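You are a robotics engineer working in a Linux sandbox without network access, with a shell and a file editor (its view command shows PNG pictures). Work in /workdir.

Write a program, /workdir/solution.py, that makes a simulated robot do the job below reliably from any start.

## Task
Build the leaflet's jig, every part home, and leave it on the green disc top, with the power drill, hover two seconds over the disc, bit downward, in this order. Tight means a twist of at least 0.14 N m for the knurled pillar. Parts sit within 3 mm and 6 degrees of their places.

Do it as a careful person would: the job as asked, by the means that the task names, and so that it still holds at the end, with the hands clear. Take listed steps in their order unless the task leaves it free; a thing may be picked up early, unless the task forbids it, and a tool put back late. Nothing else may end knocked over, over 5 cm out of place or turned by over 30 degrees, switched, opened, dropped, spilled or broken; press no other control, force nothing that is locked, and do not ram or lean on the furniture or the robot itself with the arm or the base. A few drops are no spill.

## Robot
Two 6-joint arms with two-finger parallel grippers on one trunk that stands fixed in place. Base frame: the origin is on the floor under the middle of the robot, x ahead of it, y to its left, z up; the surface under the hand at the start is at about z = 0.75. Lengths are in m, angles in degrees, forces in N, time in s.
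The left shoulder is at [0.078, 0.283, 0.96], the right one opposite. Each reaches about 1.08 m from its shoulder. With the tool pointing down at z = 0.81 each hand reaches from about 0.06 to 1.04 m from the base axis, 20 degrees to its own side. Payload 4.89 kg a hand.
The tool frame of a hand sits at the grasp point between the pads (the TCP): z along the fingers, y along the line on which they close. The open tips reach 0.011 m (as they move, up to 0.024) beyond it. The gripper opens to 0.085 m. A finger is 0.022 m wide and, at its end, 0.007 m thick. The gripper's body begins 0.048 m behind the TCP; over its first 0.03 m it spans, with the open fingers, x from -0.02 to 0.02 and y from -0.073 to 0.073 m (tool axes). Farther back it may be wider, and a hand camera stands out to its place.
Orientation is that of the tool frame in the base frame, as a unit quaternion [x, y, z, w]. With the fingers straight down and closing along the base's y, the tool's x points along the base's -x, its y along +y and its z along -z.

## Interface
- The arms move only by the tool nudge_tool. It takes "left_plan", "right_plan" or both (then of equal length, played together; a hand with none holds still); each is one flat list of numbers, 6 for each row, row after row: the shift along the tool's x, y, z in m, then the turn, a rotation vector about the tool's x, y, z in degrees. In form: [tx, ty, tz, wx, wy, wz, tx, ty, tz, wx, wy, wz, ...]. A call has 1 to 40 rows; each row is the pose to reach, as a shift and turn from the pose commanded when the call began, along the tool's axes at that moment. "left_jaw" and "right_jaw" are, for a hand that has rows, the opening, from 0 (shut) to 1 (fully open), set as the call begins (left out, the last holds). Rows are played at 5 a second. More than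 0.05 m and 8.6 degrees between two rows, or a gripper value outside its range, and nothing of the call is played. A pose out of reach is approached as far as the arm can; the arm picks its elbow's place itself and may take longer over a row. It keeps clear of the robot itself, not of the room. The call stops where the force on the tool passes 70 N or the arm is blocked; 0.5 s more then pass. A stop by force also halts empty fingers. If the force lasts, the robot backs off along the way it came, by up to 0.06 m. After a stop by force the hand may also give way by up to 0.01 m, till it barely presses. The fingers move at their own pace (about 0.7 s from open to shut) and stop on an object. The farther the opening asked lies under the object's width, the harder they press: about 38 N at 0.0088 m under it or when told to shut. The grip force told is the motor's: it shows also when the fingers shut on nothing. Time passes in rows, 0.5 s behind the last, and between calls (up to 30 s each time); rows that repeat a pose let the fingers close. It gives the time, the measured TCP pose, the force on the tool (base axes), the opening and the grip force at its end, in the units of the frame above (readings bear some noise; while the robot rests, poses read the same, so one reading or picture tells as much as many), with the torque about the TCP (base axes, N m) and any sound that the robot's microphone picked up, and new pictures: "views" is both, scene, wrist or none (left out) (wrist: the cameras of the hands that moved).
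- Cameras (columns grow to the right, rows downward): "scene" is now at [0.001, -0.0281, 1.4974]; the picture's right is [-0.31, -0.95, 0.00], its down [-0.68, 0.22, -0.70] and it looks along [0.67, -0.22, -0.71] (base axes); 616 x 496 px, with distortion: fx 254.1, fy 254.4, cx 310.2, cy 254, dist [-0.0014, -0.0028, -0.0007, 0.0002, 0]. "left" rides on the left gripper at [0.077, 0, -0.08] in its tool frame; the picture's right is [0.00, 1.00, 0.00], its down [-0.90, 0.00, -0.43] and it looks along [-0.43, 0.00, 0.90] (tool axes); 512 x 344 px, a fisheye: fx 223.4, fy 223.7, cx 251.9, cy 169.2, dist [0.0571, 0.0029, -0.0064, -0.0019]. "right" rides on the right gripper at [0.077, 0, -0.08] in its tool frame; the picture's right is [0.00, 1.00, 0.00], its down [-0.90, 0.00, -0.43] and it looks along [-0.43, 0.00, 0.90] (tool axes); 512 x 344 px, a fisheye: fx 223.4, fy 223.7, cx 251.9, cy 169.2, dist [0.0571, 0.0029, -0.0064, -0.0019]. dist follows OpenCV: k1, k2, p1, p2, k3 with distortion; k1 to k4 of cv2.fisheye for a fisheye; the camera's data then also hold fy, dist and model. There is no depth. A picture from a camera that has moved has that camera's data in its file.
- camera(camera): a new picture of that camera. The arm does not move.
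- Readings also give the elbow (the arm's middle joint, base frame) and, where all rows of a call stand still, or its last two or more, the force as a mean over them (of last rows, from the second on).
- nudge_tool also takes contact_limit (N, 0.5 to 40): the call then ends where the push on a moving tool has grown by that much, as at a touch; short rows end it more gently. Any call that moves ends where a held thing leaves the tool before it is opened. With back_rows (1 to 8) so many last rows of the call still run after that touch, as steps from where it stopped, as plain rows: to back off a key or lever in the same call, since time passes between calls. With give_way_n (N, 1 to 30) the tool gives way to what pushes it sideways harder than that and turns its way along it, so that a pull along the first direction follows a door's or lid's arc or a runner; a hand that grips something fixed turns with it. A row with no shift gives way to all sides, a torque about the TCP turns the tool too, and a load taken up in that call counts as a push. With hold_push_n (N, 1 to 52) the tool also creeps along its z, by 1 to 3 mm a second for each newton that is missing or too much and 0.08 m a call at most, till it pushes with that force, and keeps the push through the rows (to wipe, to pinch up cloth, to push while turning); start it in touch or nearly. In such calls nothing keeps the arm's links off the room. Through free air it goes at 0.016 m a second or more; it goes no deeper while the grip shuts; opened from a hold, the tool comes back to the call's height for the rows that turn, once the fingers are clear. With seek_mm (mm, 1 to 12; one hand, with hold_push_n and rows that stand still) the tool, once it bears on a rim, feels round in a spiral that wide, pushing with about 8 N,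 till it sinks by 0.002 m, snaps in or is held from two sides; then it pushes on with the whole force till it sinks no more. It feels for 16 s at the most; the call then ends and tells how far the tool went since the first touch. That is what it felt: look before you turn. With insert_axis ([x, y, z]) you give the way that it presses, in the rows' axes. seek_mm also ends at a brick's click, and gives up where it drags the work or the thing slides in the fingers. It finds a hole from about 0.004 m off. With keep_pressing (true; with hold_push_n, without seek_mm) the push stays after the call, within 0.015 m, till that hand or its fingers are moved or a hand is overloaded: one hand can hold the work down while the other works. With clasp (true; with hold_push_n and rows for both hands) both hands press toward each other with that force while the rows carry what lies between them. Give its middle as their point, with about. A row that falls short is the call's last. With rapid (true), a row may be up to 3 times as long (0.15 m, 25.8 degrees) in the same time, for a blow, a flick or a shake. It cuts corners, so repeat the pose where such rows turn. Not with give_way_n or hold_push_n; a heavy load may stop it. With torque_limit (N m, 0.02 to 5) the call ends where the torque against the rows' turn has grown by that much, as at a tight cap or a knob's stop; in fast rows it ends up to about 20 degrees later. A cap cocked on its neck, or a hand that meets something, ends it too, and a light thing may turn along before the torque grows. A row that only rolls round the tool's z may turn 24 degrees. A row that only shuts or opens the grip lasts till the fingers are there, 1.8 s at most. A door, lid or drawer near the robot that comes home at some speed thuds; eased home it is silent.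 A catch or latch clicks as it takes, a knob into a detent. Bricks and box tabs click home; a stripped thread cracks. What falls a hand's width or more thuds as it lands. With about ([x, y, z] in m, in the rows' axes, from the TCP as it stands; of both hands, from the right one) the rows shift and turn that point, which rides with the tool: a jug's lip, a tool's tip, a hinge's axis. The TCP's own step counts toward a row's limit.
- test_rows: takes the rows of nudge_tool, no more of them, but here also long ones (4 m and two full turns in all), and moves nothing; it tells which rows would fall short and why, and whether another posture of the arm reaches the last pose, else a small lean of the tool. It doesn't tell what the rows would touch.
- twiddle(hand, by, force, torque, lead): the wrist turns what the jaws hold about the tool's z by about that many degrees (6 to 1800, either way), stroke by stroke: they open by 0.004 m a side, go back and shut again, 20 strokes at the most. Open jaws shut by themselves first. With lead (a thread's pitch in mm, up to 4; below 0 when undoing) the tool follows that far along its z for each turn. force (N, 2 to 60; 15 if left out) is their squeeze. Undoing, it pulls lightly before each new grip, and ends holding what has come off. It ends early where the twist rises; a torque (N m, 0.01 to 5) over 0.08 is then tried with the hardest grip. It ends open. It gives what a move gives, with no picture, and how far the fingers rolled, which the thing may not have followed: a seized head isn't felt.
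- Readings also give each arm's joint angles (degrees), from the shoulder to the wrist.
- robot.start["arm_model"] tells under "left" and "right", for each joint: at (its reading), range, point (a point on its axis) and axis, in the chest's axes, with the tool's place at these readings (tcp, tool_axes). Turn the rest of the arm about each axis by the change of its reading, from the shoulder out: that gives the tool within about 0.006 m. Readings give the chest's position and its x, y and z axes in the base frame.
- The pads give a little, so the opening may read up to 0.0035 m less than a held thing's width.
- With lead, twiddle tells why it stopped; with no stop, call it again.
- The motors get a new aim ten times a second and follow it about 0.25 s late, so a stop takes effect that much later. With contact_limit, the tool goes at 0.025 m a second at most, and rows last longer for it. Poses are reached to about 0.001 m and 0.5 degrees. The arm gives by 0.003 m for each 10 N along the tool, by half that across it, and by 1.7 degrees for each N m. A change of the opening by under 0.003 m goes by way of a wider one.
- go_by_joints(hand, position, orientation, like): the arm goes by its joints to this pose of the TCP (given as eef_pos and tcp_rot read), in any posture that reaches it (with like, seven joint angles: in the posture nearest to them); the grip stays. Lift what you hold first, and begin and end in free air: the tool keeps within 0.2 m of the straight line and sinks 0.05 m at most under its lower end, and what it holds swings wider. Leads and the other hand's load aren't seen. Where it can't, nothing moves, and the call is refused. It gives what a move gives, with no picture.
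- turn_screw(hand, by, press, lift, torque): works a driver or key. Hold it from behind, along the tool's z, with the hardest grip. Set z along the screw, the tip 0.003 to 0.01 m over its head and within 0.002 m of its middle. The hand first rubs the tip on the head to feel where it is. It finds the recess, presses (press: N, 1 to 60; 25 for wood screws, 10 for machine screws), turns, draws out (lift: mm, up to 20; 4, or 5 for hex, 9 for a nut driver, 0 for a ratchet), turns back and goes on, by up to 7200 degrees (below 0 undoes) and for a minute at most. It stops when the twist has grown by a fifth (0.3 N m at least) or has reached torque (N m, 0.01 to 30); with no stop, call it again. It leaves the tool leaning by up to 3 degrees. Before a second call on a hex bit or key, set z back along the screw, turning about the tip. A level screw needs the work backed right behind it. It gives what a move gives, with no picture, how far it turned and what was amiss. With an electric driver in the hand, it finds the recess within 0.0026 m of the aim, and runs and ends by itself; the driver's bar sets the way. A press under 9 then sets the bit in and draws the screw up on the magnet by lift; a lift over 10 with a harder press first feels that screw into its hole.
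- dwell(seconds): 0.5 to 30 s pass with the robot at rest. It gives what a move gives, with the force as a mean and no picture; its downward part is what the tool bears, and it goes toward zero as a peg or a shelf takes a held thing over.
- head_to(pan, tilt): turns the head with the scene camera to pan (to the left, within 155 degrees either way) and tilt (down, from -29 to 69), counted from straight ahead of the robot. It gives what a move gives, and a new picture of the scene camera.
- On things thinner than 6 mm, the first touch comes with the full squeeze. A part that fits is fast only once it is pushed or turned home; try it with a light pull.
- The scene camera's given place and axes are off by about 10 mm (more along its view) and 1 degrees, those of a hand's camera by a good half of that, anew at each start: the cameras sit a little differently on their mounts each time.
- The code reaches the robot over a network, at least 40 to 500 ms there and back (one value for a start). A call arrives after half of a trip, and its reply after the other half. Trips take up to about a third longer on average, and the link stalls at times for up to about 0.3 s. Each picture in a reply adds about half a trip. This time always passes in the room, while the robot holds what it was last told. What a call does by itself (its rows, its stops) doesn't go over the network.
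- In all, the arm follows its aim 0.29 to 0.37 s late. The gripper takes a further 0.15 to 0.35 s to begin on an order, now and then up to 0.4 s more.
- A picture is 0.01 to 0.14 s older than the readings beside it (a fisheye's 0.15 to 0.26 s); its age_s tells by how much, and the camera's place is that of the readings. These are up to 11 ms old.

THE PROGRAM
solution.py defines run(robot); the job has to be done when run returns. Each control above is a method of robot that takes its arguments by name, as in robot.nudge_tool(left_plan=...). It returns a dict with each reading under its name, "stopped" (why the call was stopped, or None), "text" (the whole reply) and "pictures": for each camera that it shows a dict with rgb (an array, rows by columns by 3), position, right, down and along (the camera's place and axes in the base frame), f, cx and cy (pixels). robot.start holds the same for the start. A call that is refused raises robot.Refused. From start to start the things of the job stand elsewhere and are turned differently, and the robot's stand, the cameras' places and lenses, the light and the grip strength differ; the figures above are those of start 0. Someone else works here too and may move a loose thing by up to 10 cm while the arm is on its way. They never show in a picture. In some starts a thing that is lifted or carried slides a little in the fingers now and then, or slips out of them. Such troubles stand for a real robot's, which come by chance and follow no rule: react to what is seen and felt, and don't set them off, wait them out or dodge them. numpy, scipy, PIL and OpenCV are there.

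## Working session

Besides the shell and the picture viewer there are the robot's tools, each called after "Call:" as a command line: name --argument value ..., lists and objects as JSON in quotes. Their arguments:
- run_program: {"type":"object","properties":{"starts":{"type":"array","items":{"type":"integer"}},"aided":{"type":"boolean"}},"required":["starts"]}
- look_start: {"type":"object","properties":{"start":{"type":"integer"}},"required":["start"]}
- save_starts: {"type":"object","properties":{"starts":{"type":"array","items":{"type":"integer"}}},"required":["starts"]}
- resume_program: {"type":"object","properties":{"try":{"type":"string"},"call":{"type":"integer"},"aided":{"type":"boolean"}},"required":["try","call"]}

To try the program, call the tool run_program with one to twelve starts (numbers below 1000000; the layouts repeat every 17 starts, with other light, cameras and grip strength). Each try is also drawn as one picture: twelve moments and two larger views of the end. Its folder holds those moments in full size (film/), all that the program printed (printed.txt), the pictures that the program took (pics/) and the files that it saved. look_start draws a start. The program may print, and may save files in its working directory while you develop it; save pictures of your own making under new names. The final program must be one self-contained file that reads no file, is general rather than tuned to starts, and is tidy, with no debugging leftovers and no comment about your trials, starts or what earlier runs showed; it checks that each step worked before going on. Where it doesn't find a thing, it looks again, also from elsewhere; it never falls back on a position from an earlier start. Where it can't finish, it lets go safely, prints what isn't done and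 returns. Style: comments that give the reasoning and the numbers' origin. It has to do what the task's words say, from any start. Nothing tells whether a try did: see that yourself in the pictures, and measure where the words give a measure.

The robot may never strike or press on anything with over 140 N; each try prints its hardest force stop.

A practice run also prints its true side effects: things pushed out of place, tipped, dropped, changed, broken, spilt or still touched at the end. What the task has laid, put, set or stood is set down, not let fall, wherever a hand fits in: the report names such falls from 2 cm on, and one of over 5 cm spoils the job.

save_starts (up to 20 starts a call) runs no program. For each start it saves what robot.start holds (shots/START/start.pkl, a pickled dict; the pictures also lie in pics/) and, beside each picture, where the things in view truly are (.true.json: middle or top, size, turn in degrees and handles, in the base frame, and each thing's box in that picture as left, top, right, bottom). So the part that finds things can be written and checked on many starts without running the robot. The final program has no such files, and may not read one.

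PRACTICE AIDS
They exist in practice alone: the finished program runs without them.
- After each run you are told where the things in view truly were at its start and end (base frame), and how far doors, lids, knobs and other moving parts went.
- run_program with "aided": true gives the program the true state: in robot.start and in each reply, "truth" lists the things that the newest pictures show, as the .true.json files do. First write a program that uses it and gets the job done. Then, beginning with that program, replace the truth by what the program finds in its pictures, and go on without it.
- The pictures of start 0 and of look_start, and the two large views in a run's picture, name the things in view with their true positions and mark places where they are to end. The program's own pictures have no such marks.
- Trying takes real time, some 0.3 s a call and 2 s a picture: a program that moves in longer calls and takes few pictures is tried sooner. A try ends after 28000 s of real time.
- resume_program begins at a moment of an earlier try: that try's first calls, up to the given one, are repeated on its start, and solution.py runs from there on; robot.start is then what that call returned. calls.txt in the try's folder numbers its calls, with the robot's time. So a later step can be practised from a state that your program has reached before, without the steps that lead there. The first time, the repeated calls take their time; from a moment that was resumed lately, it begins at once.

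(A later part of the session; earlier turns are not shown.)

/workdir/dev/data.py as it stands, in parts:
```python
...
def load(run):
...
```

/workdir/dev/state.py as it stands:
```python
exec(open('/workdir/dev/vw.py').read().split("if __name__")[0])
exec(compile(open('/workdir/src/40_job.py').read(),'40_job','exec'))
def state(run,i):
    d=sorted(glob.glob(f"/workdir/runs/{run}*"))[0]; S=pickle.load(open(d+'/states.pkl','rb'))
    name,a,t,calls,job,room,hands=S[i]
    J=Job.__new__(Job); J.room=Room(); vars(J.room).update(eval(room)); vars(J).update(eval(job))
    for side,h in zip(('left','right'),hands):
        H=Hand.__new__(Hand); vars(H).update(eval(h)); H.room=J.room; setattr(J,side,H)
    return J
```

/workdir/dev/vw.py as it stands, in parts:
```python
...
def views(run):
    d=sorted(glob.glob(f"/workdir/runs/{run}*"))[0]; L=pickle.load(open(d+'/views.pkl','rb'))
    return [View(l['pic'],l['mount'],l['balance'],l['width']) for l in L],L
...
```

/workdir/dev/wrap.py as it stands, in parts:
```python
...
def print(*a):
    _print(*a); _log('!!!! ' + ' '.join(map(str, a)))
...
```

```bash
cd /workdir && sed -n 330,610p src/40_job.py; cat dev/wrap.py
```

```text
        """If the bridge lies close to the base or leans on it, shut fingertips draw it to 0.085 from the base's line."""
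        hand, base, near = self.left, self.plates[BASE], self.plates[BRIDGE].place
        view = hand.look_at(near, (0.24, 0.3), (0, -45, 45), (0,), sight=0)
        patches = view and rectangles([view], "bridge", level_grid(near, (0.2, 0.2), base.place[2], 0.002))
        if not patches:
            return
        middle, yaw, _, _ = max(patches, key=lambda patch: patch[2] * patch[3])
        aside = (middle - base.place) @ heading(base.yaw + 90)
        if abs(aside) < 0.075:
            shift = heading(base.yaw + 90) * (np.copysign(0.085, aside) - aside)
            hand.travel((middle + UP * (TIPS + 0.055), tool(hand.handy(yaw))), 0.0)
            if hand.feel(-UP * 0.065, 4):
                hand.go((hand.place + shift, hand.axes), step=0.002, hold_push_n=6)
                self.note(BRIDGE, Pose(at(middle + shift, self.floor(middle + shift) + BRIDGE.thick), yaw))
            hand.go(raised(hand.now, 0.06), step=0.02)

    def move_base(self, hand, end, leans=(0,)):
        """Carries the base, with all that is on it, to a pose."""
        yaw, lean = self.take_plate(hand, BASE, leans)
        goal = plate_grip(BASE, end, hand.handy(end.yaw), lean)
        if end.place[2] > DISC_Z:
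            hand.go(raised(hand.now, 0.025), step=0.015)
            hand.travel(raised(goal, 0.02), swing=6.0)
        else:
            hand.carry_low(goal)
        hand.set_down(goal, 0.012)
        self.note(BASE, Pose(end.place, self.plates[BASE].yaw + hand.handy(end.yaw) - yaw))
        hand.go(backed(hand.now, 0.05), step=0.02)

    # ------------------------------------------------------------ building the jig

    def enter(self, goal, depth, push):
        """Lowers what the hand holds into the jig, from over the goal, which has it on the rim."""
        hand = self.left
        goal = hand.placing(goal)
        hand.go((at(goal[0], hand.aim[0][2]), goal[1]), step=0.015)
        if not hand.feel(goal[0] - UP * (depth + 0.005) - hand.aim[0], 4):
            raise Trouble(f"the {hand.thing} met nothing")
        rim = max(goal[0][2], hand.place[2])  # what has slid in the fingers touches sooner
        if rim - hand.place[2] < 0.003:
            hand.rest(rows=4, hold_push_n=push, seek_mm=4)
            hand.check()
        if rim - hand.place[2] < 0.003:
            raise Trouble(f"the {hand.thing} did not go in")

    def over_seat(self, part, index, axes, push=0):
        """Feels with shut fingertips how far a part stands over its seat, and may press it. None: it isn't there."""
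        hand = self.left
        seated = self.hole(part, index) + UP * (part.steps[-1][1] - part.steps[0][1] + finger_reach(0))
        hand.travel((seated + UP * 0.018, axes), 0.0)
        touched = hand.feel(-UP * 0.024, 4)
        if touched and push:
            hand.rest(rows=5, hold_push_n=push)
        height = hand.place[2] - seated[2]
        hand.go(raised(hand.now, 0.03), step=0.015)
        return height if touched else None

    def in_hole(self, part, index, axes):
        """Whether a part that was let go in its hole earlier is still in it."""
        if (part, index) in self.fitted:
            height = self.over_seat(part, index, axes)
            self.note_fitted(part, index, height is not None and height < part.steps[0][1] - 0.003)
        return (part, index) in self.fitted

    def fit_pillar(self, index):
        hand = self.left
        for plate in (BRIDGE, BASE):
            self.locate(hand, plate)
        site = plan_site(hand, self.plates[BASE], self.board)
        if site is not self.plates[BASE]:
            self.move_base(hand, site)
            self.locate(hand, BASE)
        hole = self.hole(PILLAR, index)
        gap, yaw = plan_strokes(hand, hole)
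        if gap < 0.005:
            raise Trouble("the wrist has no room to turn the pillar")
        on_rim = hole + UP * grip_height(PILLAR), tool(yaw)
        # The tips then stay 0.0035 over the base, and the pads cover the knurl from the thread's start to its seat.
        grip = raised(on_rim, 0.0015 - PILLAR.steps[0][1])
        if self.in_hole(PILLAR, index, grip[1]):
            hand.travel(raised(grip, 0.05), 0.04)
            hand.feel(-UP * 0.05, 6)
        else:
            self.take_part(PILLAR)
            hand.carry_low(on_rim)
            self.confirm(hand, BASE)
            self.enter(on_rim, THREAD_DEPTH, 6)
            hand.let_go(0.037)
            self.note_fitted(PILLAR, index)
            hand.go((at(hand.place, grip[0][2]), hand.axes), step=0.01)
        try:
            self.screw(hand.now)
        finally:
            hand.rest(0.04)
            hand.go(raised(hand.now, 0.045), step=0.02)
        height = self.over_seat(PILLAR, index, grip[1])
        if height is None or height > 0.002:
            raise Trouble("the pillar is not down on the base")

    def stroke(self, by, opening, shift, per_row=24, **options):
        """Sets the fingers, shifts along the tool, then rolls the wrist. Tells whether the twist ended it."""
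        n = int(np.ceil(abs(by) / per_row))
        rows = [(0, 0, 0, 0, 0, 0)] * 2 + [(0, 0, shift, 0, 0, by * i / n) for i in range(n + 1)]
        stopped = self.left.play(rows, opening, **options)
        if stopped and "torque" not in stopped:
            raise Trouble(f"the left hand was stopped: {stopped}")
        return bool(stopped)

    def screw(self, grip):
        """Runs the pillar down, then tightens it. Pressing on it keeps the loose base from turning along.

        The thread takes four turns. The arm gives 0.3 mm a newton, so 0.0015 presses with 5 N.
        """
        hand = self.left
        for _ in range(14):
            seated = self.stroke(STROKE, 0.0, 0.0015, torque_limit=0.1)
            if not hand.holds(2 * PILLAR.steps[1][2]):
                raise Trouble("the pillar is not between the fingers")
            if not seated:
                self.stroke(-STROKE, 0.036, -0.0015)
                continue
            hand.rest(0.036)
            hand.go(grip, swing=8.5)
            # 0.14 N m is asked for; the rest is for the sensor's noise. A weak grip slips just under the limit.
            if self.stroke(45, 0.0, 0.003, 2.5, torque_limit=0.2) or hand.twist > 0.17:
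                return
            self.stroke(-45, 0.036, -0.003)
        raise Trouble("the pillar does not come tight")

    def bridge_is_on(self):
        """At any other height than its own in the jig, less than half of the bridge's outline would fit."""
        hand, base = self.left, self.plates[BASE]
        view = hand.look_at(base.place, (0.2, 0.24, 0.3), (hand.handy(base.yaw), -45, 0))
        pose = view and match_plate(view, BRIDGE, Pose(base.place + UP * BRIDGE_UP, base.yaw), self.floor, 0.55)
        if pose:
            self.bridged = True
            self.note(BRIDGE, pose)
        return self.bridged

    def fit_bridge(self):
        hand = self.left
        self.forget(PILLAR)
        if self.unsure and self.bridge_is_on():
            return
        self.locate(hand, BASE)
        self.take_plate(hand, BRIDGE)
        base = self.plates[BASE]
        goal = plate_grip(BRIDGE, Pose(base.place + UP * BRIDGE_UP, base.yaw), hand.handy(base.yaw))
        # The bridge would hide the base from above, so the last look is from beside it, on the side that it comes from.
        beside = 0.08 * heading(base.yaw + 90)
        hand.carry_low((goal[0] + beside * np.sign(beside @ (hand.place - base.place)), goal[1]))
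        self.confirm(hand, BASE)
        hand.carry_low(goal)
        pins = PILLAR.steps[2][1] - PILLAR.steps[2][0]
        self.enter(raised(goal, pins), pins, 8)
        hand.rest(rows=5, hold_push_n=10)
        if abs(hand.place[2] - hand.placing(goal)[0][2]) > 0.0025:
            raise Trouble("the bridge does not go down over the pins")
        hand.let_go(BRIDGE.width + SPARE)
        self.note(BRIDGE, Pose(at(base.place, self.floor(base.place) + BRIDGE.thick), base.yaw))
        hand.go(raised(hand.now, 0.045), step=0.02)
        if not self.bridge_is_on():
            raise Trouble("the bridge is not on the pillars")

    def fit_bush(self, index):
        hand = self.left
        self.locate(hand, BRIDGE)
        on_rim = self.hole(BUSH, index) + UP * grip_height(BUSH), tool(hand.handy(self.plates[BRIDGE].yaw))
        hand.heard = ""
        if not self.in_hole(BUSH, index, on_rim[1]):
            self.take_part(BUSH)
            hand.carry_low(on_rim)
            self.confirm(hand, BRIDGE)
            self.enter(on_rim, BUSH.steps[0][1], 8)
            hand.rest(rows=5, hold_push_n=14)
            # The fingers open before the hand rises: even a light pull unclicks the bush.
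            hand.let_go(0.036)
            self.note_fitted(BUSH, index)
            hand.go(raised(hand.now, 0.035), step=0.02)
        height = self.over_seat(BUSH, index, on_rim[1], push=18)
        if height is None or height > (0.002 if "snap" in hand.heard else 0.001):
            raise Trouble("the bush did not click in")

    # ------------------------------------------------------------ to the disc

    def jig_to_disc(self):
        hand, disc, leans = self.right, self.room.disc, (0, 10, 20)
        self.forget(BUSH)
        if not plan_plate_grip(hand, BASE, self.plates[BASE], leans):
            self.park(hand)
            self.locate_board(self.board.place)
            middle = plan_handover(self.left, hand, self.board)
            if middle is None:
                raise Trouble("there is no place for the jig that both hands reach")
            self.move_base(self.left, middle)
        self.park(self.left)
        # 0.085 to the right of the middle, the jig is well on the top and 0.05 clear of the hovering bit.
        along = bearing(disc - hand.root)
        self.move_base(hand, Pose(disc + 0.085 * heading(along - 90) + UP * BASE.thick, along), leans)
        self.locate(hand, BRIDGE)

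    # ------------------------------------------------------------ the drill

    def locate_drill(self, hand):
        self.park(self.right if hand is self.left else self.left)
        self.note_drill(self.search_drill(hand, self.drill.place, self.drill.yaw + 180))

    def take_drill(self, hand, grip, before, width, mark, lifted):
        hand.travel(before, OPENING)
        if not shows_mark(hand.look(), within(self.drill, mark)):
            raise Trouble("the drill is no longer where it was")
        hand.go((grip[0] + (before[0] - grip[0]) * 0.5, grip[1]), step=0.02)
        hand.grasp(grip, "drill", width, 16, doubt=0.01)
        hand.go(lifted, step=0.006)
        hand.rest()
        hand.check()
        if hand.force[2] > -12:  # it weighs 17 N
            raise Trouble("the drill stayed behind")

    def carry_drill(self, end):
        plan = plan_carry((self.left, self.right), self.drill, end)
        if plan:
            self.locate_drill(plan[0])
            plan = plan_carry(plan[:1], self.drill, end)
        if plan is None:
            raise Trouble("the drill is out of reach")
        hand, style = plan
        start, grip, way = self.drill, head_grip(self.drill, *style), carrying(self.drill, end, style)
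        self.take_drill(hand, grip, raised(backed(grip, 0.03), 0.05), HEAD_WIDTH, DRILL_MARKS[0], way[0])
        self.drill_home = self.drill_home or start
        hand.go(*way[1:], step=0.02, swing=4.0)
        hand.set_down(head_grip(end, *style), 0.018)
        self.note_drill(end)
        hand.go(raised(backed(hand.now, 0.03), 0.05), step=0.02)

    def hover_drill(self):
        hand = self.right
        if plan_hover(hand, self.drill)[0] < 0.008:
            self.park(hand)
            self.locate_board(self.board.place)
            stand = plan_stand(self.left, hand, self.drill, self.board)
            if stand is None:
                raise Trouble("there is no place for the drill that the right hand reaches")
            self.carry_drill(stand)
        self.locate_drill(self.left)
        self.park(self.left)
        gap, side, way = plan_hover(hand, self.drill)
        if gap < 0.008:
            raise Trouble("the right hand has no room to take the drill")
        grip = handle_grip(self.drill, side)
        self.take_drill(hand, grip, backed(grip, 0.08), HANDLE_DEPTH, DRILL_TRIGGER, way[0])
        hand.go(*way[1:3], step=0.03, swing=5.0)
        hand.go(way[3], step=0.015)
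        hand.read(self.robot.dwell(seconds=3))
        hand.check()
        hand.put_back()
        hand.go(backed(hand.now, 0.08), step=0.02)

    def return_drill(self):
        if self.drill_home:
            self.carry_drill(self.drill_home)

    def clear_hands(self):
        self.park(self.left)
        self.park(self.right)


def run(robot):
    job = Job(robot)
    steps = [(job.survey,), (job.fit_pillar, 0), (job.fit_pillar, 3), (job.fit_bridge,), (job.fit_bush, 1),
             (job.fit_bush, 2), (job.jig_to_disc,), (job.hover_drill,)]
    while steps and job.attempt(*steps[0]):
        steps.pop(0)
    steps += [(step,) for step in (job.return_drill, job.clear_hands) if not job.attempt(step)]
    if steps:
        print("Not done:", ", ".join(step[0].__name__.replace("_", " ") for step in steps))


# ==== development logging (not part of the final program)
import pickle as _pickle, sys as _sys, time as _time, traceback as _tb
_SHARES = []
_LOG, _VIEWS, _TRUTH, _ERR = [], [], {}, []
def _r(v, n=4): return np.round(np.asarray(v, float), n).tolist()
def _who():
    names = [f.name for f in _tb.extract_stack() if f.name not in ('<module>', '<listcomp>', '<genexpr>', 'run', '_run', 'attempt', '_who', '_log') and not f.name.startswith('_')]
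    return '/'.join(names[-5:])
def _log(s): _LOG.append(s)
def _truth(o):
    for t in o.get('truth') or []:
        if 'centre' not in t or 'tilt' not in t or 'disc' in t['name']: continue
        seen = _TRUTH.setdefault(t['name'], [])
        key = (*t['centre'], t['yaw'] if 'jig' in t['name'] or 'power' in t['name'] else 0, t['tilt'])
        if key not in seen[-3:]:
            seen.append(key); _log(f"        TRUE {t['name']} {t['centre']} yaw {t['yaw']} tilt {t['tilt']}")
_play, _look = Hand.play, Hand.look
def _play2(self, rows, opening=None, **k):
    meant = self.aim[0] + self.aim[1] @ rows[-1][:3]
    out = _play(self, rows, opening, **k); o = self.reply
    if not out and 'hold_push_n' not in k: _ERR.append((np.linalg.norm(rows[-1][:3]), *(self.place - meant)))
    known = ('time_s', 'left_', 'right_', 'chest', 'head pan', 'left joints', 'right joints', 'truth')
    extra = [l[:200] for l in o['text'].split('\n') if l and not l.startswith(known)]
    tilt = np.degrees(np.arccos(np.clip(-self.axes[2, 2], -1, 1)))
    _log(f"{o['time_s']:.1f} {self.side[0]} {_who()} n={len(rows)} {'' if opening is None else round(opening,3)}{k or ''} p={_r(self.place)} yaw={bearing(self.axes[:,1])-90:.1f} lean={tilt:.1f} F={_r(self.force,1)} T={o[self.side+'_ft_torque']} w={self.width} g={o[self.side+'_grasp_force']} {extra or ''}")
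    return out
def _look2(self):
    o = self.robot.camera(camera=self.side)
    _VIEWS.append(dict(who=_who(), side=self.side, pic=o['pictures'][self.side], mount=self.mount, balance=self.balance, width=self.width, place=self.place, axes=self.axes, truth=o.get('truth'), time=o.get('time_s')))
    _log(f"      view {len(_VIEWS)-1} {_who()}"); _truth(o)
    return View(o['pictures'][self.side], self.mount, self.balance, self.width)
Hand.play, Hand.look = _play2, _look2
def _spy(name, show):
    f = globals()[name]
    def _g(*a, **k):
        out = f(*a, **k)
        if name == 'fit_plates' and len(a) < 3: _SHARES.append(round(float(out[2]), 2)); return out
        _log(f"      {name} {show(out)} {_SHARES or ''}"); _SHARES.clear(); return out
    globals()[name] = _g
_pose = lambda p: p and f"{_r(p.place)} {p.yaw:.1f}"
_spy('fit_plates', lambda o: f"{[(p.name, _pose(q)) for p, q in o[0].items()]} {_r(o[1]) or ''} share {o[2]:.2f}")
_spy('fit_part', lambda o: f"{_r(o[0].middle)} tilt {tilt_of(o[0].axis):.0f} az {bearing(o[0].axis):.0f} {_r(o[1], 2)}")
_spy('match_plate', _pose); _spy('shows_mark', str)
_spy('spot_drill', _pose); _spy('spot_board', _pose)
_spy('spot_disc', lambda o: f"{_r(o[0])} {o[1]:.2f}")
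_spy('spot_parts', lambda o: [_r(p[:2], 3) for p in o[:4]])
_scores = PartSight.scores
def _scores2(self, lie, shifts):
    out = _scores(self, lie, shifts)
    who = _sys._getframe(1).f_code.co_name
    if who in ('approach_part', 'height_over_seat'): _log(f"      score {who} {out.max():.2f}")
    return out
PartSight.scores = _scores2
_over_seat = Job.over_seat
def _over_seat2(self, *a, **k):
    out = _over_seat(self, *a, **k); _log(f"      over_seat {out if out is None else round(out * 1000, 2)}"); return out
Job.over_seat = _over_seat2
_attempt = Job.attempt
def _attempt2(self, step, *a):
    t = max(self.left.reply['time_s'], self.right.reply['time_s'])
    _log(f"==== {step.__name__} {a} t={t}")
    _STATES.append((step.__name__, repr(a), t, _CALLS[0], repr(_plain({k: v for k, v in vars(self).items() if k not in ('robot', 'left', 'right', 'room')})), repr(_plain(vars(self.room))),
        [repr(_plain({k: v for k, v in vars(h).items() if k not in ('robot', 'room', 'reply')})) for h in (self.left, self.right)]))
    return _attempt(self, step, *a)
_STATES, _CALLS = [], [0]
class _Code(str):
    def __repr__(self): return str(self)
def _plain(v):
    for n in ('BASE', 'BRIDGE', 'PILLAR', 'BUSH'):
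        if v is globals()[n]: return _Code(n)
    if isinstance(v, np.ndarray): return _Code(f"np.array({v.tolist()}).reshape({v.shape})")
    if isinstance(v, np.generic): return v.item()
    if hasattr(v, '_fields'): return _Code(f"{type(v).__name__}(*{[_plain(x) for x in v]!r})")
    if isinstance(v, dict): return {_plain(k): _plain(x) for k, x in v.items()}
    if isinstance(v, (list, tuple, set)): return type(v)(_plain(x) for x in v)
    return v
class _Counting:
    def __init__(self, robot): self._r = robot
    def __getattr__(self, n):
        f = getattr(self._r, n)
        if n in ('start', 'Refused'): return f
        def g(**k):
            _CALLS[0] += 1; o = f(**k)
            if n == 'dwell':
                for c in ('scene', 'right'):
                    q = self._r.camera(camera=c)
                    for t in q.get('truth') or []:
                        if 'drill' in t['name'] and 'bush' not in t['name']: _log(f"        HOVER {t['name']} {t.get('centre')} yaw {t.get('yaw')} tilt {t.get('tilt')}")
            return o
        return g
Job.attempt = _attempt2
_print = print
def print(*a):
    _print(*a); _log('!!!! ' + ' '.join(map(str, a)))
_run = run
def run(robot):
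    try: _run(_Counting(robot))
    finally:
        np.save('err.npy', np.array(_ERR)); open('log.txt', 'w').write('\n'.join(_LOG) + '\n'); _pickle.dump(_VIEWS, open('views.pkl', 'wb')); _pickle.dump(_STATES, open('states.pkl', 'wb'))
```

```bash
cd /workdir && cat dev/ev.sh dev/lg.sh dev/ed.py; ls runs | tail -30; grep -n "==== hover" -A200 runs/020_start31/log.txt | cut -c1-250 | head -120
```

```text
#!/bin/bash
# ev.sh RUN PATTERN BEFORE AFTER [nth]: log lines round a message
f=$(ls -d /workdir/runs/$1*|sort|head -1)/log.txt
n=$(grep -n -- "$2" $f | sed -n "${5:-1}p" | cut -d: -f1)
sed -n "$((n>$3?n-$3:1)),$((n+$4))p" $f | sed -E 's#[a-z_]+/([a-z_]+/[a-z_]+ n=)#\1#; s#[a-z_]+/([a-z_]+/[a-z_]+ n=)#\1#; s#[a-z_]+/([a-z_]+/[a-z_]+ n=)#\1#; s/, /,/g; s/contact_limit/cl/; s/torque_limit/tl/; s/hold_push_n/push/; s/^ +//; s/(view [0-9]+) .*/\1/; s/stopped in row/row/; s/ \((left|right) hand\)//; s/the force on the tool changed by as much as was asked.*/touch/; s/; the commanded.*//' | cut -c1-${W:-190}
#!/bin/bash
# lg.sh RUN FROM_PATTERN N : compact view of a log
f=$(ls -d /workdir/runs/$1*|sort|head -1)/log.txt
awk -v p="$2" 'index($0,p){s=1} s' $f | sed -E 's#[a-z_]+/([a-z_]+/[a-z_]+ n=)#\1#; s#[a-z_]+/([a-z_]+/[a-z_]+ n=)#\1#; s#[a-z_]+/([a-z_]+/[a-z_]+ n=)#\1#; s/, /,/g; s/contact_limit/cl/; s/torque_limit/tl/; s/hold_push_n/push/' | grep -v '^      view' | head -${3:-40} | cut -c1-${4:-230}
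def sub(path, old, new, count=1):
    s=open(path).read(); assert s.count(old)>=1,(path,old[:60]); open(path,'w').write(s.replace(old,new,count))
def between(path, a, b, new):
    s=open(path).read(); i=s.index(a); j=s.index(b,i) if b else len(s); open(path,'w').write(s[:i]+new+s[j:])
013_start2
013_start3
013_start4
013_start5
013_start6
013_start7
014_start7
015_start2
016_start10
016_start11
016_start8
016_start9
017_start0
017_start1
017_start4
017_start5
018_start0
018_start1
018_start4
018_start5
019_start24
019_start25
019_start31
019_start36
019_start38
019_start5
020_start25
020_start31
020_start38
020_start5
314:==== hover_drill () t=540.9
315-544.3 r hover_drill/park/travel/go n=11  p=[0.4224, -0.5196, 1.1992] yaw=0.1 lean=0.3 F=[0.2, 0.1, 0.5] T=[0.04, 0.04, -0.02] w=0.0697 g=0.1 
316-547.8 l hover_drill/locate_board/look_at/travel/go n=12  p=[0.7607, 0.263, 1.0159] yaw=0.2 lean=0.1 F=[0.4, -0.3, -0.4] T=[0.03, 0.02, 0.01] w=0.0696 g=0.1 
317-      view 44 hover_drill/locate_board/look_at
318-      spot_board [0.7429, 0.2621, 0.77] 0.0 
319-551.2 l locate_drill/search_drill/look_at/travel/go n=7  p=[0.746, 0.0413, 1.0739] yaw=-11.1 lean=20.0 F=[-0.3, 0.9, -0.2] T=[0.0, -0.01, -0.05] w=0.0696 g=0.1 
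320-      view 45 hover_drill/carry_drill/locate_drill/search_drill/look_at
321-      spot_drill None 
322-      spot_drill None 
323-553.8 l locate_drill/search_drill/look_at/travel/go n=7  p=[0.7925, 0.1103, 1.0738] yaw=-55.2 lean=20.0 F=[-0.1, 0.9, 0.0] T=[-0.01, 0.0, -0.03] w=0.0696 g=0.0 
324-      view 46 hover_drill/carry_drill/locate_drill/search_drill/look_at
325-      spot_drill [0.8573, 0.0182, 0.75] 146.6 
326-556.0 l hover_drill/carry_drill/take_drill/travel/go n=5 0.085 p=[0.8253, 0.0384, 1.0323] yaw=-33.1 lean=0.2 F=[-0.9, 0.3, -0.2] T=[0.03, -0.04, 0.01] w=0.0852 g=0.0 
327-      view 47 hover_drill/carry_drill/take_drill
328-      shows_mark True 
329-557.9 l hover_drill/carry_drill/take_drill/go n=4  p=[0.8259, 0.0384, 0.99] yaw=-33.1 lean=0.2 F=[0.1, 0.3, 0.1] T=[0.02, 0.02, -0.02] w=0.0852 g=0.2 
330-561.7 l carry_drill/take_drill/grasp/feel/go n=15 {'contact_limit': 6} p=[0.8262, 0.0395, 0.9508] yaw=-33.1 lean=0.2 F=[0.0, 0.2, 0.2] T=[0.0, -0.01, -0.03] w=0.0852 g=0.1 
331-563.7 l hover_drill/carry_drill/take_drill/grasp/rest n=3 0.046 p=[0.8255, 0.0383, 0.9516] yaw=-33.2 lean=0.2 F=[-1.1, -1.6, 0.8] T=[0.05, -0.05, 0.0] w=0.0583 g=26.3 
332-566.1 l hover_drill/carry_drill/take_drill/go n=8  p=[0.8263, 0.0393, 0.9878] yaw=-33.1 lean=0.2 F=[0.4, -0.7, -16.7] T=[0.14, 0.18, 0.04] w=0.0583 g=26.2 
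333-567.6 l hover_drill/carry_drill/take_drill/rest n=3  p=[0.8265, 0.0393, 0.9879] yaw=-33.1 lean=0.1 F=[-0.1, -0.0, -17.0] T=[0.1, 0.18, 0.0] w=0.0583 g=25.7 
334-572.2 l hover_drill/carry_drill/go n=19  p=[0.682, 0.3324, 0.988] yaw=-48.7 lean=0.3 F=[0.0, 0.0, -16.7] T=[0.15, 0.11, -0.01] w=0.0583 g=26.3 
335-573.5 l hover_drill/carry_drill/set_down/go n=2  p=[0.6831, 0.3313, 0.9879] yaw=-48.7 lean=0.0 F=[-0.3, 0.8, -17.2] T=[0.14, 0.13, 0.03] w=0.0583 g=25.8 
336-575.5 l hover_drill/carry_drill/set_down/feel/go n=11 {'contact_limit': 16} p=[0.6853, 0.3319, 0.9805] yaw=-48.6 lean=0.7 F=[-0.8, -0.2, -13.3] T=[0.23, -0.09, 0.03] w=0.0583 g=25.7 ["stopped in row 7 (left hand): the force on the tool changed by
337-577.4 l hover_drill/carry_drill/set_down/let_go/rest n=3 0.085 p=[0.6848, 0.332, 0.9808] yaw=-48.6 lean=0.3 F=[-0.2, -0.0, -2.1] T=[0.01, 0.0, 0.01] w=0.0851 g=0.1 
338-579.4 l hover_drill/carry_drill/go n=6  p=[0.6844, 0.3317, 1.0629] yaw=-48.6 lean=0.3 F=[1.1, 0.3, -0.2] T=[-0.02, 0.0, 0.01] w=0.0851 g=0.0 
339-581.3 l locate_drill/search_drill/look_at/travel/go n=5  p=[0.6098, 0.3543, 1.0941] yaw=-27.1 lean=19.5 F=[-0.9, 0.5, 1.0] T=[0.0, 0.02, -0.03] w=0.0851 g=0.0 
340-      view 48 hover_drill/locate_drill/search_drill/look_at
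341-        TRUE power drill [0.708, 0.303, 0.908] yaw 131.0 tilt 180
342-        TRUE drill battery [0.696, 0.317, 0.796] yaw 131.0 tilt 180
343-      spot_drill None 
344-      spot_drill None 
345-583.9 l locate_drill/search_drill/look_at/travel/go n=7  p=[0.6739, 0.4098, 1.0931] yaw=-71.0 lean=19.6 F=[-1.0, 0.0, 0.8] T=[0.03, -0.01, -0.02] w=0.0851 g=0.1 
346-      view 49 hover_drill/locate_drill/search_drill/look_at
347-      spot_drill None 
348-      spot_drill [0.7098, 0.304, 0.77] 131.4 
349-587.2 l hover_drill/park/travel/go n=11  p=[0.4219, 0.5195, 1.2039] yaw=-0.0 lean=0.9 F=[0.4, -0.4, -0.3] T=[-0.02, 0.0, 0.04] w=0.0851 g=0.1 
350-592.9 r hover_drill/take_drill/travel/go n=21 0.085 p=[0.6564, 0.257, 0.9012] yaw=41.5 lean=68.2 F=[-0.2, 0.1, 0.7] T=[-0.01, 0.03, -0.01] w=0.0852 g=0.1 
351-      view 50 hover_drill/take_drill
352-      shows_mark True 
353-594.6 r hover_drill/take_drill/go n=3  p=[0.6846, 0.2769, 0.8879] yaw=41.5 lean=68.2 F=[-0.6, -1.0, -0.2] T=[-0.01, 0.01, 0.02] w=0.0852 g=0.1 
354-598.5 r hover_drill/take_drill/grasp/feel/go n=15 {'contact_limit': 6} p=[0.7136, 0.3021, 0.8736] yaw=41.5 lean=68.2 F=[-1.3, 0.0, 0.8] T=[0.01, 0.01, -0.01] w=0.0852 g=0.2 
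355-600.7 r hover_drill/take_drill/grasp/rest n=3 0.036 p=[0.7139, 0.3016, 0.8736] yaw=41.5 lean=68.2 F=[0.7, -1.1, 0.1] T=[-0.13, -0.14, 0.03] w=0.0492 g=26.0 
356-602.7 r hover_drill/take_drill/go n=6  p=[0.7122, 0.3009, 0.8998] yaw=41.5 lean=68.0 F=[0.5, 0.1, -16.3] T=[-0.35, -0.34, 0.0] w=0.0488 g=25.7 
357-604.2 r hover_drill/take_drill/rest n=3  p=[0.7122, 0.3009, 0.8998] yaw=41.5 lean=68.0 F=[0.0, 0.1, -17.0] T=[-0.3, -0.38, -0.02] w=0.0488 g=24.9 
358-612.5 r hover_drill/go n=32  p=[0.8483, -0.3902, 1.3201] yaw=32.8 lean=83.2 F=[0.3, -0.7, -17.9] T=[-0.21, -0.17, 0.01] w=0.044 g=19.9 
359-614.4 r hover_drill/go n=5  p=[0.879, -0.5021, 1.3498] yaw=45.5 lean=89.8 F=[-0.3, 1.4, -16.5] T=[-0.15, -0.13, 0.03] w=0.044 g=20.3 
360-616.6 r hover_drill/go n=7  p=[0.879, -0.5006, 1.2696] yaw=45.5 lean=89.8 F=[-0.5, -0.3, -17.3] T=[-0.13, -0.08, -0.02] w=0.044 g=20.2 
361-        HOVER power drill [0.866, -0.478, 1.271] yaw 99.0 tilt 100
362-        HOVER drill trigger [0.862, -0.465, 1.241] yaw None tilt None
363-        HOVER drill direction switch [0.851, -0.454, 1.266] yaw None tilt None
364-        HOVER drill battery [0.909, -0.577, 1.233] yaw 99.0 tilt 100
365-        HOVER drill speed switch [0.83, -0.391, 1.272] yaw None tilt None
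366-        HOVER drill torque collar [0.841, -0.409, 1.196] yaw None tilt None
367-        HOVER drill chuck [0.84, -0.402, 1.159] yaw None tilt None
368-        HOVER power drill [0.866, -0.478, 1.271] yaw 99.0 tilt 100
369-        HOVER drill trigger [0.862, -0.465, 1.241] yaw None tilt None
370-        HOVER drill battery [0.909, -0.577, 1.233] yaw 99.0 tilt 100
371-        HOVER drill speed switch [0.83, -0.391, 1.272] yaw None tilt None
372-        HOVER drill torque collar [0.841, -0.409, 1.196] yaw None tilt None
373-        HOVER drill chuck [0.84, -0.402, 1.159] yaw None tilt None
374-625.3 r hover_drill/put_back/go n=18  p=[0.7923, -0.1911, 1.2725] yaw=34.9 lean=74.0 F=[0.2, 0.1, -17.0] T=[-0.3, -0.2, 0.02] w=0.044 g=20.3 
375-630.7 r hover_drill/put_back/go n=18  p=[0.6824, 0.268, 1.0992] yaw=41.4 lean=68.1 F=[-0.3, 0.7, -16.4] T=[-0.28, -0.3, -0.01] w=0.044 g=19.9 
376-633.0 r hover_drill/put_back/go n=7  p=[0.7116, 0.2939, 0.9277] yaw=41.4 lean=68.1 F=[0.4, -0.5, -16.5] T=[-0.31, -0.34, -0.01] w=0.044 g=20.7 
377-634.2 r hover_drill/put_back/set_down/go n=2  p=[0.7166, 0.3007, 0.9287] yaw=41.4 lean=68.1 F=[0.5, 0.1, -17.1] T=[-0.3, -0.32, 0.01] w=0.044 g=19.8 
378-638.3 r hover_drill/put_back/set_down/feel/go n=24 {'contact_limit': 16} p=[0.7138, 0.3015, 0.8917] yaw=41.5 lean=68.3 F=[0.5, 0.5, -9.1] T=[-0.24, -0.42, 0.09] w=0.044 g=20.8 ["stopped in row 17 (right hand): the force on the tool changed by as 
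379-640.8 r hover_drill/put_back/set_down/let_go/rest n=3 0.085 p=[0.7145, 0.3022, 0.889] yaw=41.4 lean=68.8 F=[0.0, 0.1, -11.9] T=[-0.29, -0.59, 0.0] w=0.084 g=0.1 
380-642.6 r hover_drill/go n=5  p=[0.6595, 0.2564, 0.9144] yaw=41.4 lean=69.0 F=[-0.1, -0.2, -17.0] T=[-0.38, -0.75, 0.03] w=0.084 g=0.0 
381-==== return_drill () t=642.6
382-648.8 r carry_drill/locate_drill/park/travel/go n=21  p=[0.4192, -0.5183, 1.2014] yaw=-0.3 lean=0.1 F=[0.3, -0.7, -1.2] T=[-0.01, 0.01, 0.01] w=0.0849 g=0.0 ['heard: thud, thud']
383-651.3 l locate_drill/search_drill/look_at/travel/go n=8  p=[0.6072, 0.3543, 1.0923] yaw=-26.4 lean=19.1 F=[0.2, -1.0, 0.8] T=[0.02, 0.02, 0.03] w=0.0851 g=0.2 
384-      view 51 return_drill/carry_drill/locate_drill/search_drill/look_at
385-        TRUE power drill [0.563, -0.191, 0.134] yaw 167.0 tilt 142
386-      spot_drill None 
387-      spot_drill None 
388-653.9 l locate_drill/search_drill/look_at/travel/go n=7  p=[0.6718, 0.41, 1.0924] yaw=-70.7 lean=19.5 F=[-0.1, -0.4, 0.1] T=[0.0, -0.02, -0.02] w=0.0851 g=0.0 
389-      view 52 return_drill/carry_drill/locate_drill/search_drill/look_at
390-      spot_drill None 
391-      spot_drill None 
392-656.0 l locate_drill/search_drill/look_at/travel/go n=5  p=[0.7294, 0.4369, 1.1135] yaw=-98.8 lean=19.8 F=[0.4, 0.7, 0.2] T=[-0.02, 0.03, -0.02] w=0.0851 g=0.1 
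393-      view 53 return_drill/carry_drill/locate_drill/search_drill/look_at
394-      spot_drill None 
395-      spot_drill None 
396-659.8 l locate_drill/search_drill/look_at/travel/go n=13  p=[0.5768, 0.3131, 1.1146] yaw=-3.7 lean=19.1 F=[-0.7, -0.2, -0.6] T=[0.01, 0.01, -0.03] w=0.0851 g=0.0 
397-      view 54 return_drill/carry_drill/locate_drill/search_drill/look_at
398-      spot_drill None 
399-      spot_drill None 
400-662.5 l locate_drill/search_drill/look_at/travel/go n=7  p=[0.5663, 0.4667, 1.2003] yaw=-48.7 lean=19.0 F=[-0.4, -0.3, 0.1] T=[0.02, 0.0, 0.0] w=0.0851 g=0.0 
401-      view 55 return_drill/carry_drill/locate_drill/search_drill/look_at
402-      spot_drill None 
403-      spot_drill None 
404-      spot_drill None 
405-      spot_drill None 
406-!!!! return drill: the drill is not in sight
407-665.0 l locate_drill/search_drill/look_at/travel/go n=5  p=[0.6091, 0.3548, 1.0926] yaw=-26.8 lean=19.1 F=[0.2, 0.0, 0.6] T=[0.0, -0.01, -0.01] w=0.0851 g=0.0 
408-      view 56 return_drill/carry_drill/locate_drill/search_drill/look_at
409-      spot_drill None 
410-      spot_drill None 
411-667.6 l locate_drill/search_drill/look_at/travel/go n=7  p=[0.6728, 0.4106, 1.0913] yaw=-70.8 lean=19.5 F=[-0.6, 0.1, -1.3] T=[0.02, 0.01, 0.01] w=0.0851 g=0.0 
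412-      view 57 return_drill/carry_drill/locate_drill/search_drill/look_at
413-      spot_drill None 
414-      spot_drill None 
415-669.8 l locate_drill/search_drill/look_at/travel/go n=5  p=[0.7295, 0.4346, 1.113] yaw=-98.7 lean=19.7 F=[-0.5, 0.1, 0.1] T=[0.02, 0.0, -0.01] w=0.0851 g=0.1 
416-      view 58 return_drill/carry_drill/locate_drill/search_drill/look_at
417-      spot_drill None 
418-      spot_drill None 
419-673.6 l locate_drill/search_drill/look_at/travel/go n=13  p=[0.5766, 0.3131, 1.1151] yaw=-3.7 lean=19.2 F=[0.3, -0.3, 0.8] T=[0.01, 0.0, 0.0] w=0.0851 g=0.2 
420-      view 59 return_drill/carry_drill/locate_drill/search_drill/look_at
421-      spot_drill None 
422-      spot_drill None 
423-676.3 l locate_drill/search_drill/look_at/travel/go n=7  p=[0.5671, 0.4668, 1.2012] yaw=-48.8 lean=19.3 F=[-0.2, -0.2, 0.4] T=[-0.02, -0.01, 0.01] w=0.0851 g=0.1 
424-      view 60 return_drill/carry_drill/locate_drill/search_drill/look_at
425-      spot_drill None 
426-      spot_drill None 
427-      spot_drill None 
428-      spot_drill None 
429-!!!! return drill: the drill is not in sight
430-678.8 l locate_drill/search_drill/look_at/travel/go n=5  p=[0.6093, 0.3523, 1.092] yaw=-26.4 lean=19.0 F=[-0.7, -0.1, 0.1] T=[0.0, 0.01, 0.02] w=0.0851 g=0.1 
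431-      view 61 return_drill/carry_drill/locate_drill/search_drill/look_at
432-      spot_drill None 
433-      spot_drill None 
```

```bash
cd /workdir && cat dev/q3.py; cat > dev/q4.py <<'E'
import pickle,glob,numpy as np,collections
loc=collections.defaultdict(list); sizes={}
for f in glob.glob('runs/0[12]*/views.pkl')[:60]:
    try: V=pickle.load(open(f,'rb'))
    except Exception as e: continue
    for v in V:
        T={t['name']:t for t in (v.get('truth') or [])}
        d=T.get('power drill')
        if not d or d.get('tilt')!=180: continue
        a=np.radians(d['yaw']); R=np.array([[np.cos(a),-np.sin(a),0],[np.sin(a),np.cos(a),0],[0,0,1]])
        for n,t in T.items():
            if 'drill' in n and 'bush' not in n and 'centre' in t:
                loc[n].append((np.array(t['centre'])-d['centre'])@R+[0,0,.138]); sizes[n]={k:v for k,v in t.items() if k not in('box',)}
for n,l in loc.items(): print(n,len(l),np.round(np.median(l,0),4),np.round(np.std(l,0),4)); print('   ',sizes[n])
E
python3 dev/q4.py
```

```text
exec(open('/workdir/dev/state.py').read())
import re,json,os
# local coordinates of the drill's named pieces, from standing truth
loc={}
for f in sorted(glob.glob('/workdir/shots/*/pics/*.true.json')):
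    T={t['name']:t for t in json.load(open(f))['things']}
    if 'power drill' not in T: continue
    d=T['power drill']
    for n,t in T.items():
        if n.startswith('drill ') and 'bush' not in n or n=='power drill' or 'battery' in n:
            c=t.get('centre') or t.get('top')
            loc.setdefault(n,[]).append((np.array(c)-at(d['centre'],0.75))@turn('z',d['yaw']))
loc={n:np.mean(v,0) for n,v in loc.items()}
if __name__=='__main__':
  for n,v in loc.items(): print(n,v)
  for d in sorted(glob.glob('/workdir/runs/0*')):
    if not os.path.exists(d+'/log.txt'): continue
    L=open(d+'/log.txt').read().split('\n')
    P={}
    for l in L:
        m=re.match(r'\s+HOVER (.*) \[(.*)\] yaw',l)
        if m: P[m[1]]=np.array(eval(m[2]))
    if not P: continue
    names=[n for n in P if n in loc]
    a=np.array([loc[n] for n in names]); b=np.array([P[n] for n in names])
    R,_=Rotation.align_vectors(b-b.mean(0),a-a.mean(0)); R=R.as_matrix(); t=b.mean(0)-R@a.mean(0)
    i=[k for k,l in enumerate(L) if 'HOVER' in l][0]
    tcp=np.array(eval(re.search(r'p=(\[.*?\])',L[i-1])[1]))
    print(os.path.basename(d),'bit',R[:,0],'off vertical',round(180-tilt_of(R[:,0]),1),'up axis z',round(np.degrees(np.arcsin(R[2,2])),1),'side axis z',round(np.degrees(np.arcsin(R[2,1])),1),'up yaw',round(bearing(R[:,2]),1),'tcp in drill',(tcp-t)@R, re.search(r'w=\S+ g=\S+',L[i-1])[0])
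power drill 1700 [0.    0.    0.138] [0. 0. 0.]
    {'name': 'power drill', 'centre': [0.708, 0.303, 0.908], 'size': [0.152, 0.07, 0.183], 'yaw': 131.0, 'tilt': 180, 'foot_top_z': [0.817, 1.0], 'handles': [[0.711, 0.3, 0.88]]}
drill chuck 1613 [0.1249 0.0002 0.198 ] [0.0004 0.0007 0.    ]
    {'name': 'drill chuck', 'centre': [0.626, 0.396, 0.968], 'moves': 'turns', 'axis': [-0.66, 0.75, 0.0], 'pivot': [0.637, 0.384, 0.968], 'now': 0.0, 'shut_open': [0.0, 360.0]}
drill torque collar 1586 [ 0.0871 -0.0004  0.198 ] [0.0003 0.0007 0.    ]
    {'name': 'drill torque collar', 'centre': [0.651, 0.368, 0.968], 'handles': [[0.65, 0.369, 0.968]], 'moves': 'turns', 'axis': [-0.66, 0.75, 0.0], 'pivot': [0.657, 0.361, 0.968], 'now': 240.0, 'shut_open': [0.0, 240.0]}
drill battery 1254 [ 0.018  -0.0002  0.026 ] [0.0004 0.0003 0.    ]
    {'name': 'drill battery', 'centre': [0.696, 0.317, 0.796], 'size': [0.118, 0.076, 0.052], 'yaw': 131.0, 'tilt': 180, 'foot_top_z': [0.77, 0.821]}
drill speed switch 989 [1.61e-02 1.00e-04 2.32e-01] [0.0003 0.0002 0.    ]
    {'name': 'drill speed switch', 'centre': [0.698, 0.315, 1.002], 'handles': [[0.698, 0.315, 1.006]], 'moves': 'slides', 'axis': [-0.66, 0.75, 0.0], 'now': 0.0, 'shut_open': [0.0, 0.012]}
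drill trigger 962 [ 3.19e-02 -1.00e-04  1.47e-01] [0.0004 0.0003 0.    ]
    {'name': 'drill trigger', 'centre': [0.687, 0.327, 0.917], 'handles': [[0.682, 0.333, 0.917]], 'moves': 'slides', 'axis': [0.66, -0.75, 0.0], 'now': -0.0, 'shut_open': [0.0, 0.009]}
drill direction switch 752 [0.01  0.005 0.165] [0.0004 0.0004 0.    ]
    {'name': 'drill direction switch', 'centre': [0.698, 0.307, 0.935], 'handles': [[0.717, 0.324, 0.935]], 'moves': 'slides', 'axis': [-0.75, -0.66, 0.0], 'now': 0.005, 'shut_open': [-0.005, 0.005]}
```

```bash
cd /workdir && grep -l HOVER runs/*/log.txt; for f in $(grep -l HOVER runs/*/log.txt); do echo $f; grep -E "^[0-9.]+ r .*(take_drill/grasp/rest|hover_drill/go|set_down/feel|let_go)" $f | tail -8 | sed -E 's#^[0-9.]+ r [a-z_/]*/([a-z_]+/[a-z_]+) #\1 #' | cut -c1-160; done | tail -90
```

```text
runs/019_start24/log.txt
runs/020_start25/log.txt
runs/020_start31/log.txt
runs/019_start24/log.txt
540.8 r hover_drill/go n=29  p=[0.7987, -0.3358, 1.3497] yaw=-0.3 lean=90.0 F=[-0.1, 0.9, -16.9] T=[0.34, -0.09, -0.03] w=0.0458 g=21.7 
543.5 r hover_drill/go n=7  p=[0.7977, -0.3356, 1.2701] yaw=-206.9 lean=90.1 F=[-0.7, -0.5, -17.2] T=[0.33, -0.09, 0.01] w=0.0458 g=22.0 
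feel/go n=11 {'contact_limit': 16} p=[0.6855, 0.1731, 0.8892] yaw=6.5 lean=68.1 F=[0.6, 0.3, -11.8] T=[0.53, -0.09, -0.02] w=0.0445 g=23.8 ["stopped in row 5 (r
let_go/rest n=3 0.085 p=[0.6852, 0.173, 0.8892] yaw=6.4 lean=68.0 F=[-0.1, -0.2, -2.6] T=[0.0, 0.02, 0.0] w=0.0852 g=0.1 
567.7 r hover_drill/go n=6  p=[0.6112, 0.1635, 0.9185] yaw=6.3 lean=68.0 F=[0.5, -0.2, -0.4] T=[-0.01, -0.02, 0.03] w=0.0852 g=0.0 
grasp/rest n=3 0.0 p=[0.6885, 0.1208, 0.9716] yaw=-263.1 lean=30.0 F=[2.2, -0.0, -0.0] T=[0.05, -0.1, -0.11] w=0.0586 g=25.1 
feel/go n=10 {'contact_limit': 16} p=[0.9475, 0.0024, 0.9557] yaw=14.3 lean=30.2 F=[-2.1, -0.5, -11.7] T=[-0.05, 0.2, -0.07] w=0.0586 g=24.5 ["stopped in row 9 
let_go/rest n=3 0.085 p=[0.9468, 0.0021, 0.9551] yaw=14.4 lean=29.9 F=[-0.3, 0.1, -1.8] T=[0.0, 0.01, -0.02] w=0.0851 g=0.1 
runs/020_start25/log.txt
let_go/rest n=3 0.07 p=[0.8432, -0.542, 1.0191] yaw=-2.6 lean=0.2 F=[-0.1, 0.1, -0.8] T=[0.02, -0.03, -0.03] w=0.0703 g=0.0 
grasp/rest n=3 0.036 p=[0.7128, 0.1997, 0.8684] yaw=38.9 lean=67.7 F=[0.1, -0.3, -0.3] T=[-0.11, -0.3, 0.3] w=0.0481 g=36.1 
717.8 r hover_drill/go n=32  p=[0.8573, -0.4673, 1.3286] yaw=31.9 lean=84.3 F=[-0.3, -0.6, -17.8] T=[-0.38, -0.19, 0.02] w=0.046 g=32.7 
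719.4 r hover_drill/go n=4  p=[0.8809, -0.5499, 1.3512] yaw=-263.3 lean=89.6 F=[-0.5, 0.4, -17.7] T=[-0.33, -0.14, -0.02] w=0.0458 g=32.3 
721.6 r hover_drill/go n=7  p=[0.8811, -0.551, 1.2714] yaw=88.6 lean=89.7 F=[-0.7, -0.2, -16.9] T=[-0.33, -0.13, -0.03] w=0.0458 g=31.9 
feel/go n=25 {'contact_limit': 16} p=[0.7121, 0.2008, 0.8743] yaw=38.9 lean=68.1 F=[0.5, 0.6, -11.2] T=[-0.38, -0.39, 0.03] w=0.0458 g=32.5 ["stopped in row 22 
let_go/rest n=3 0.086 p=[0.7121, 0.2008, 0.8743] yaw=39.1 lean=68.0 F=[-0.1, 0.1, -1.9] T=[0.02, 0.01, -0.01] w=0.0844 g=0.1 
749.8 r hover_drill/go n=6  p=[0.6548, 0.1544, 0.9033] yaw=39.1 lean=68.0 F=[-0.6, -0.3, 0.2] T=[0.04, -0.03, 0.01] w=0.0852 g=0.1 
runs/020_start31/log.txt
let_go/rest n=3 0.07 p=[0.8438, -0.4939, 1.0194] yaw=1.0 lean=0.3 F=[-0.0, -0.0, -1.3] T=[-0.01, 0.04, -0.02] w=0.0697 g=0.0 
grasp/rest n=3 0.036 p=[0.7139, 0.3016, 0.8736] yaw=41.5 lean=68.2 F=[0.7, -1.1, 0.1] T=[-0.13, -0.14, 0.03] w=0.0492 g=26.0 
612.5 r hover_drill/go n=32  p=[0.8483, -0.3902, 1.3201] yaw=32.8 lean=83.2 F=[0.3, -0.7, -17.9] T=[-0.21, -0.17, 0.01] w=0.044 g=19.9 
614.4 r hover_drill/go n=5  p=[0.879, -0.5021, 1.3498] yaw=45.5 lean=89.8 F=[-0.3, 1.4, -16.5] T=[-0.15, -0.13, 0.03] w=0.044 g=20.3 
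616.6 r hover_drill/go n=7  p=[0.879, -0.5006, 1.2696] yaw=45.5 lean=89.8 F=[-0.5, -0.3, -17.3] T=[-0.13, -0.08, -0.02] w=0.044 g=20.2 
feel/go n=24 {'contact_limit': 16} p=[0.7138, 0.3015, 0.8917] yaw=41.5 lean=68.3 F=[0.5, 0.5, -9.1] T=[-0.24, -0.42, 0.09] w=0.044 g=20.8 ["stopped in row 17 (r
let_go/rest n=3 0.085 p=[0.7145, 0.3022, 0.889] yaw=41.4 lean=68.8 F=[0.0, 0.1, -11.9] T=[-0.29, -0.59, 0.0] w=0.084 g=0.1 
642.6 r hover_drill/go n=5  p=[0.6595, 0.2564, 0.9144] yaw=41.4 lean=69.0 F=[-0.1, -0.2, -17.0] T=[-0.38, -0.75, 0.03] w=0.084 g=0.0 
```

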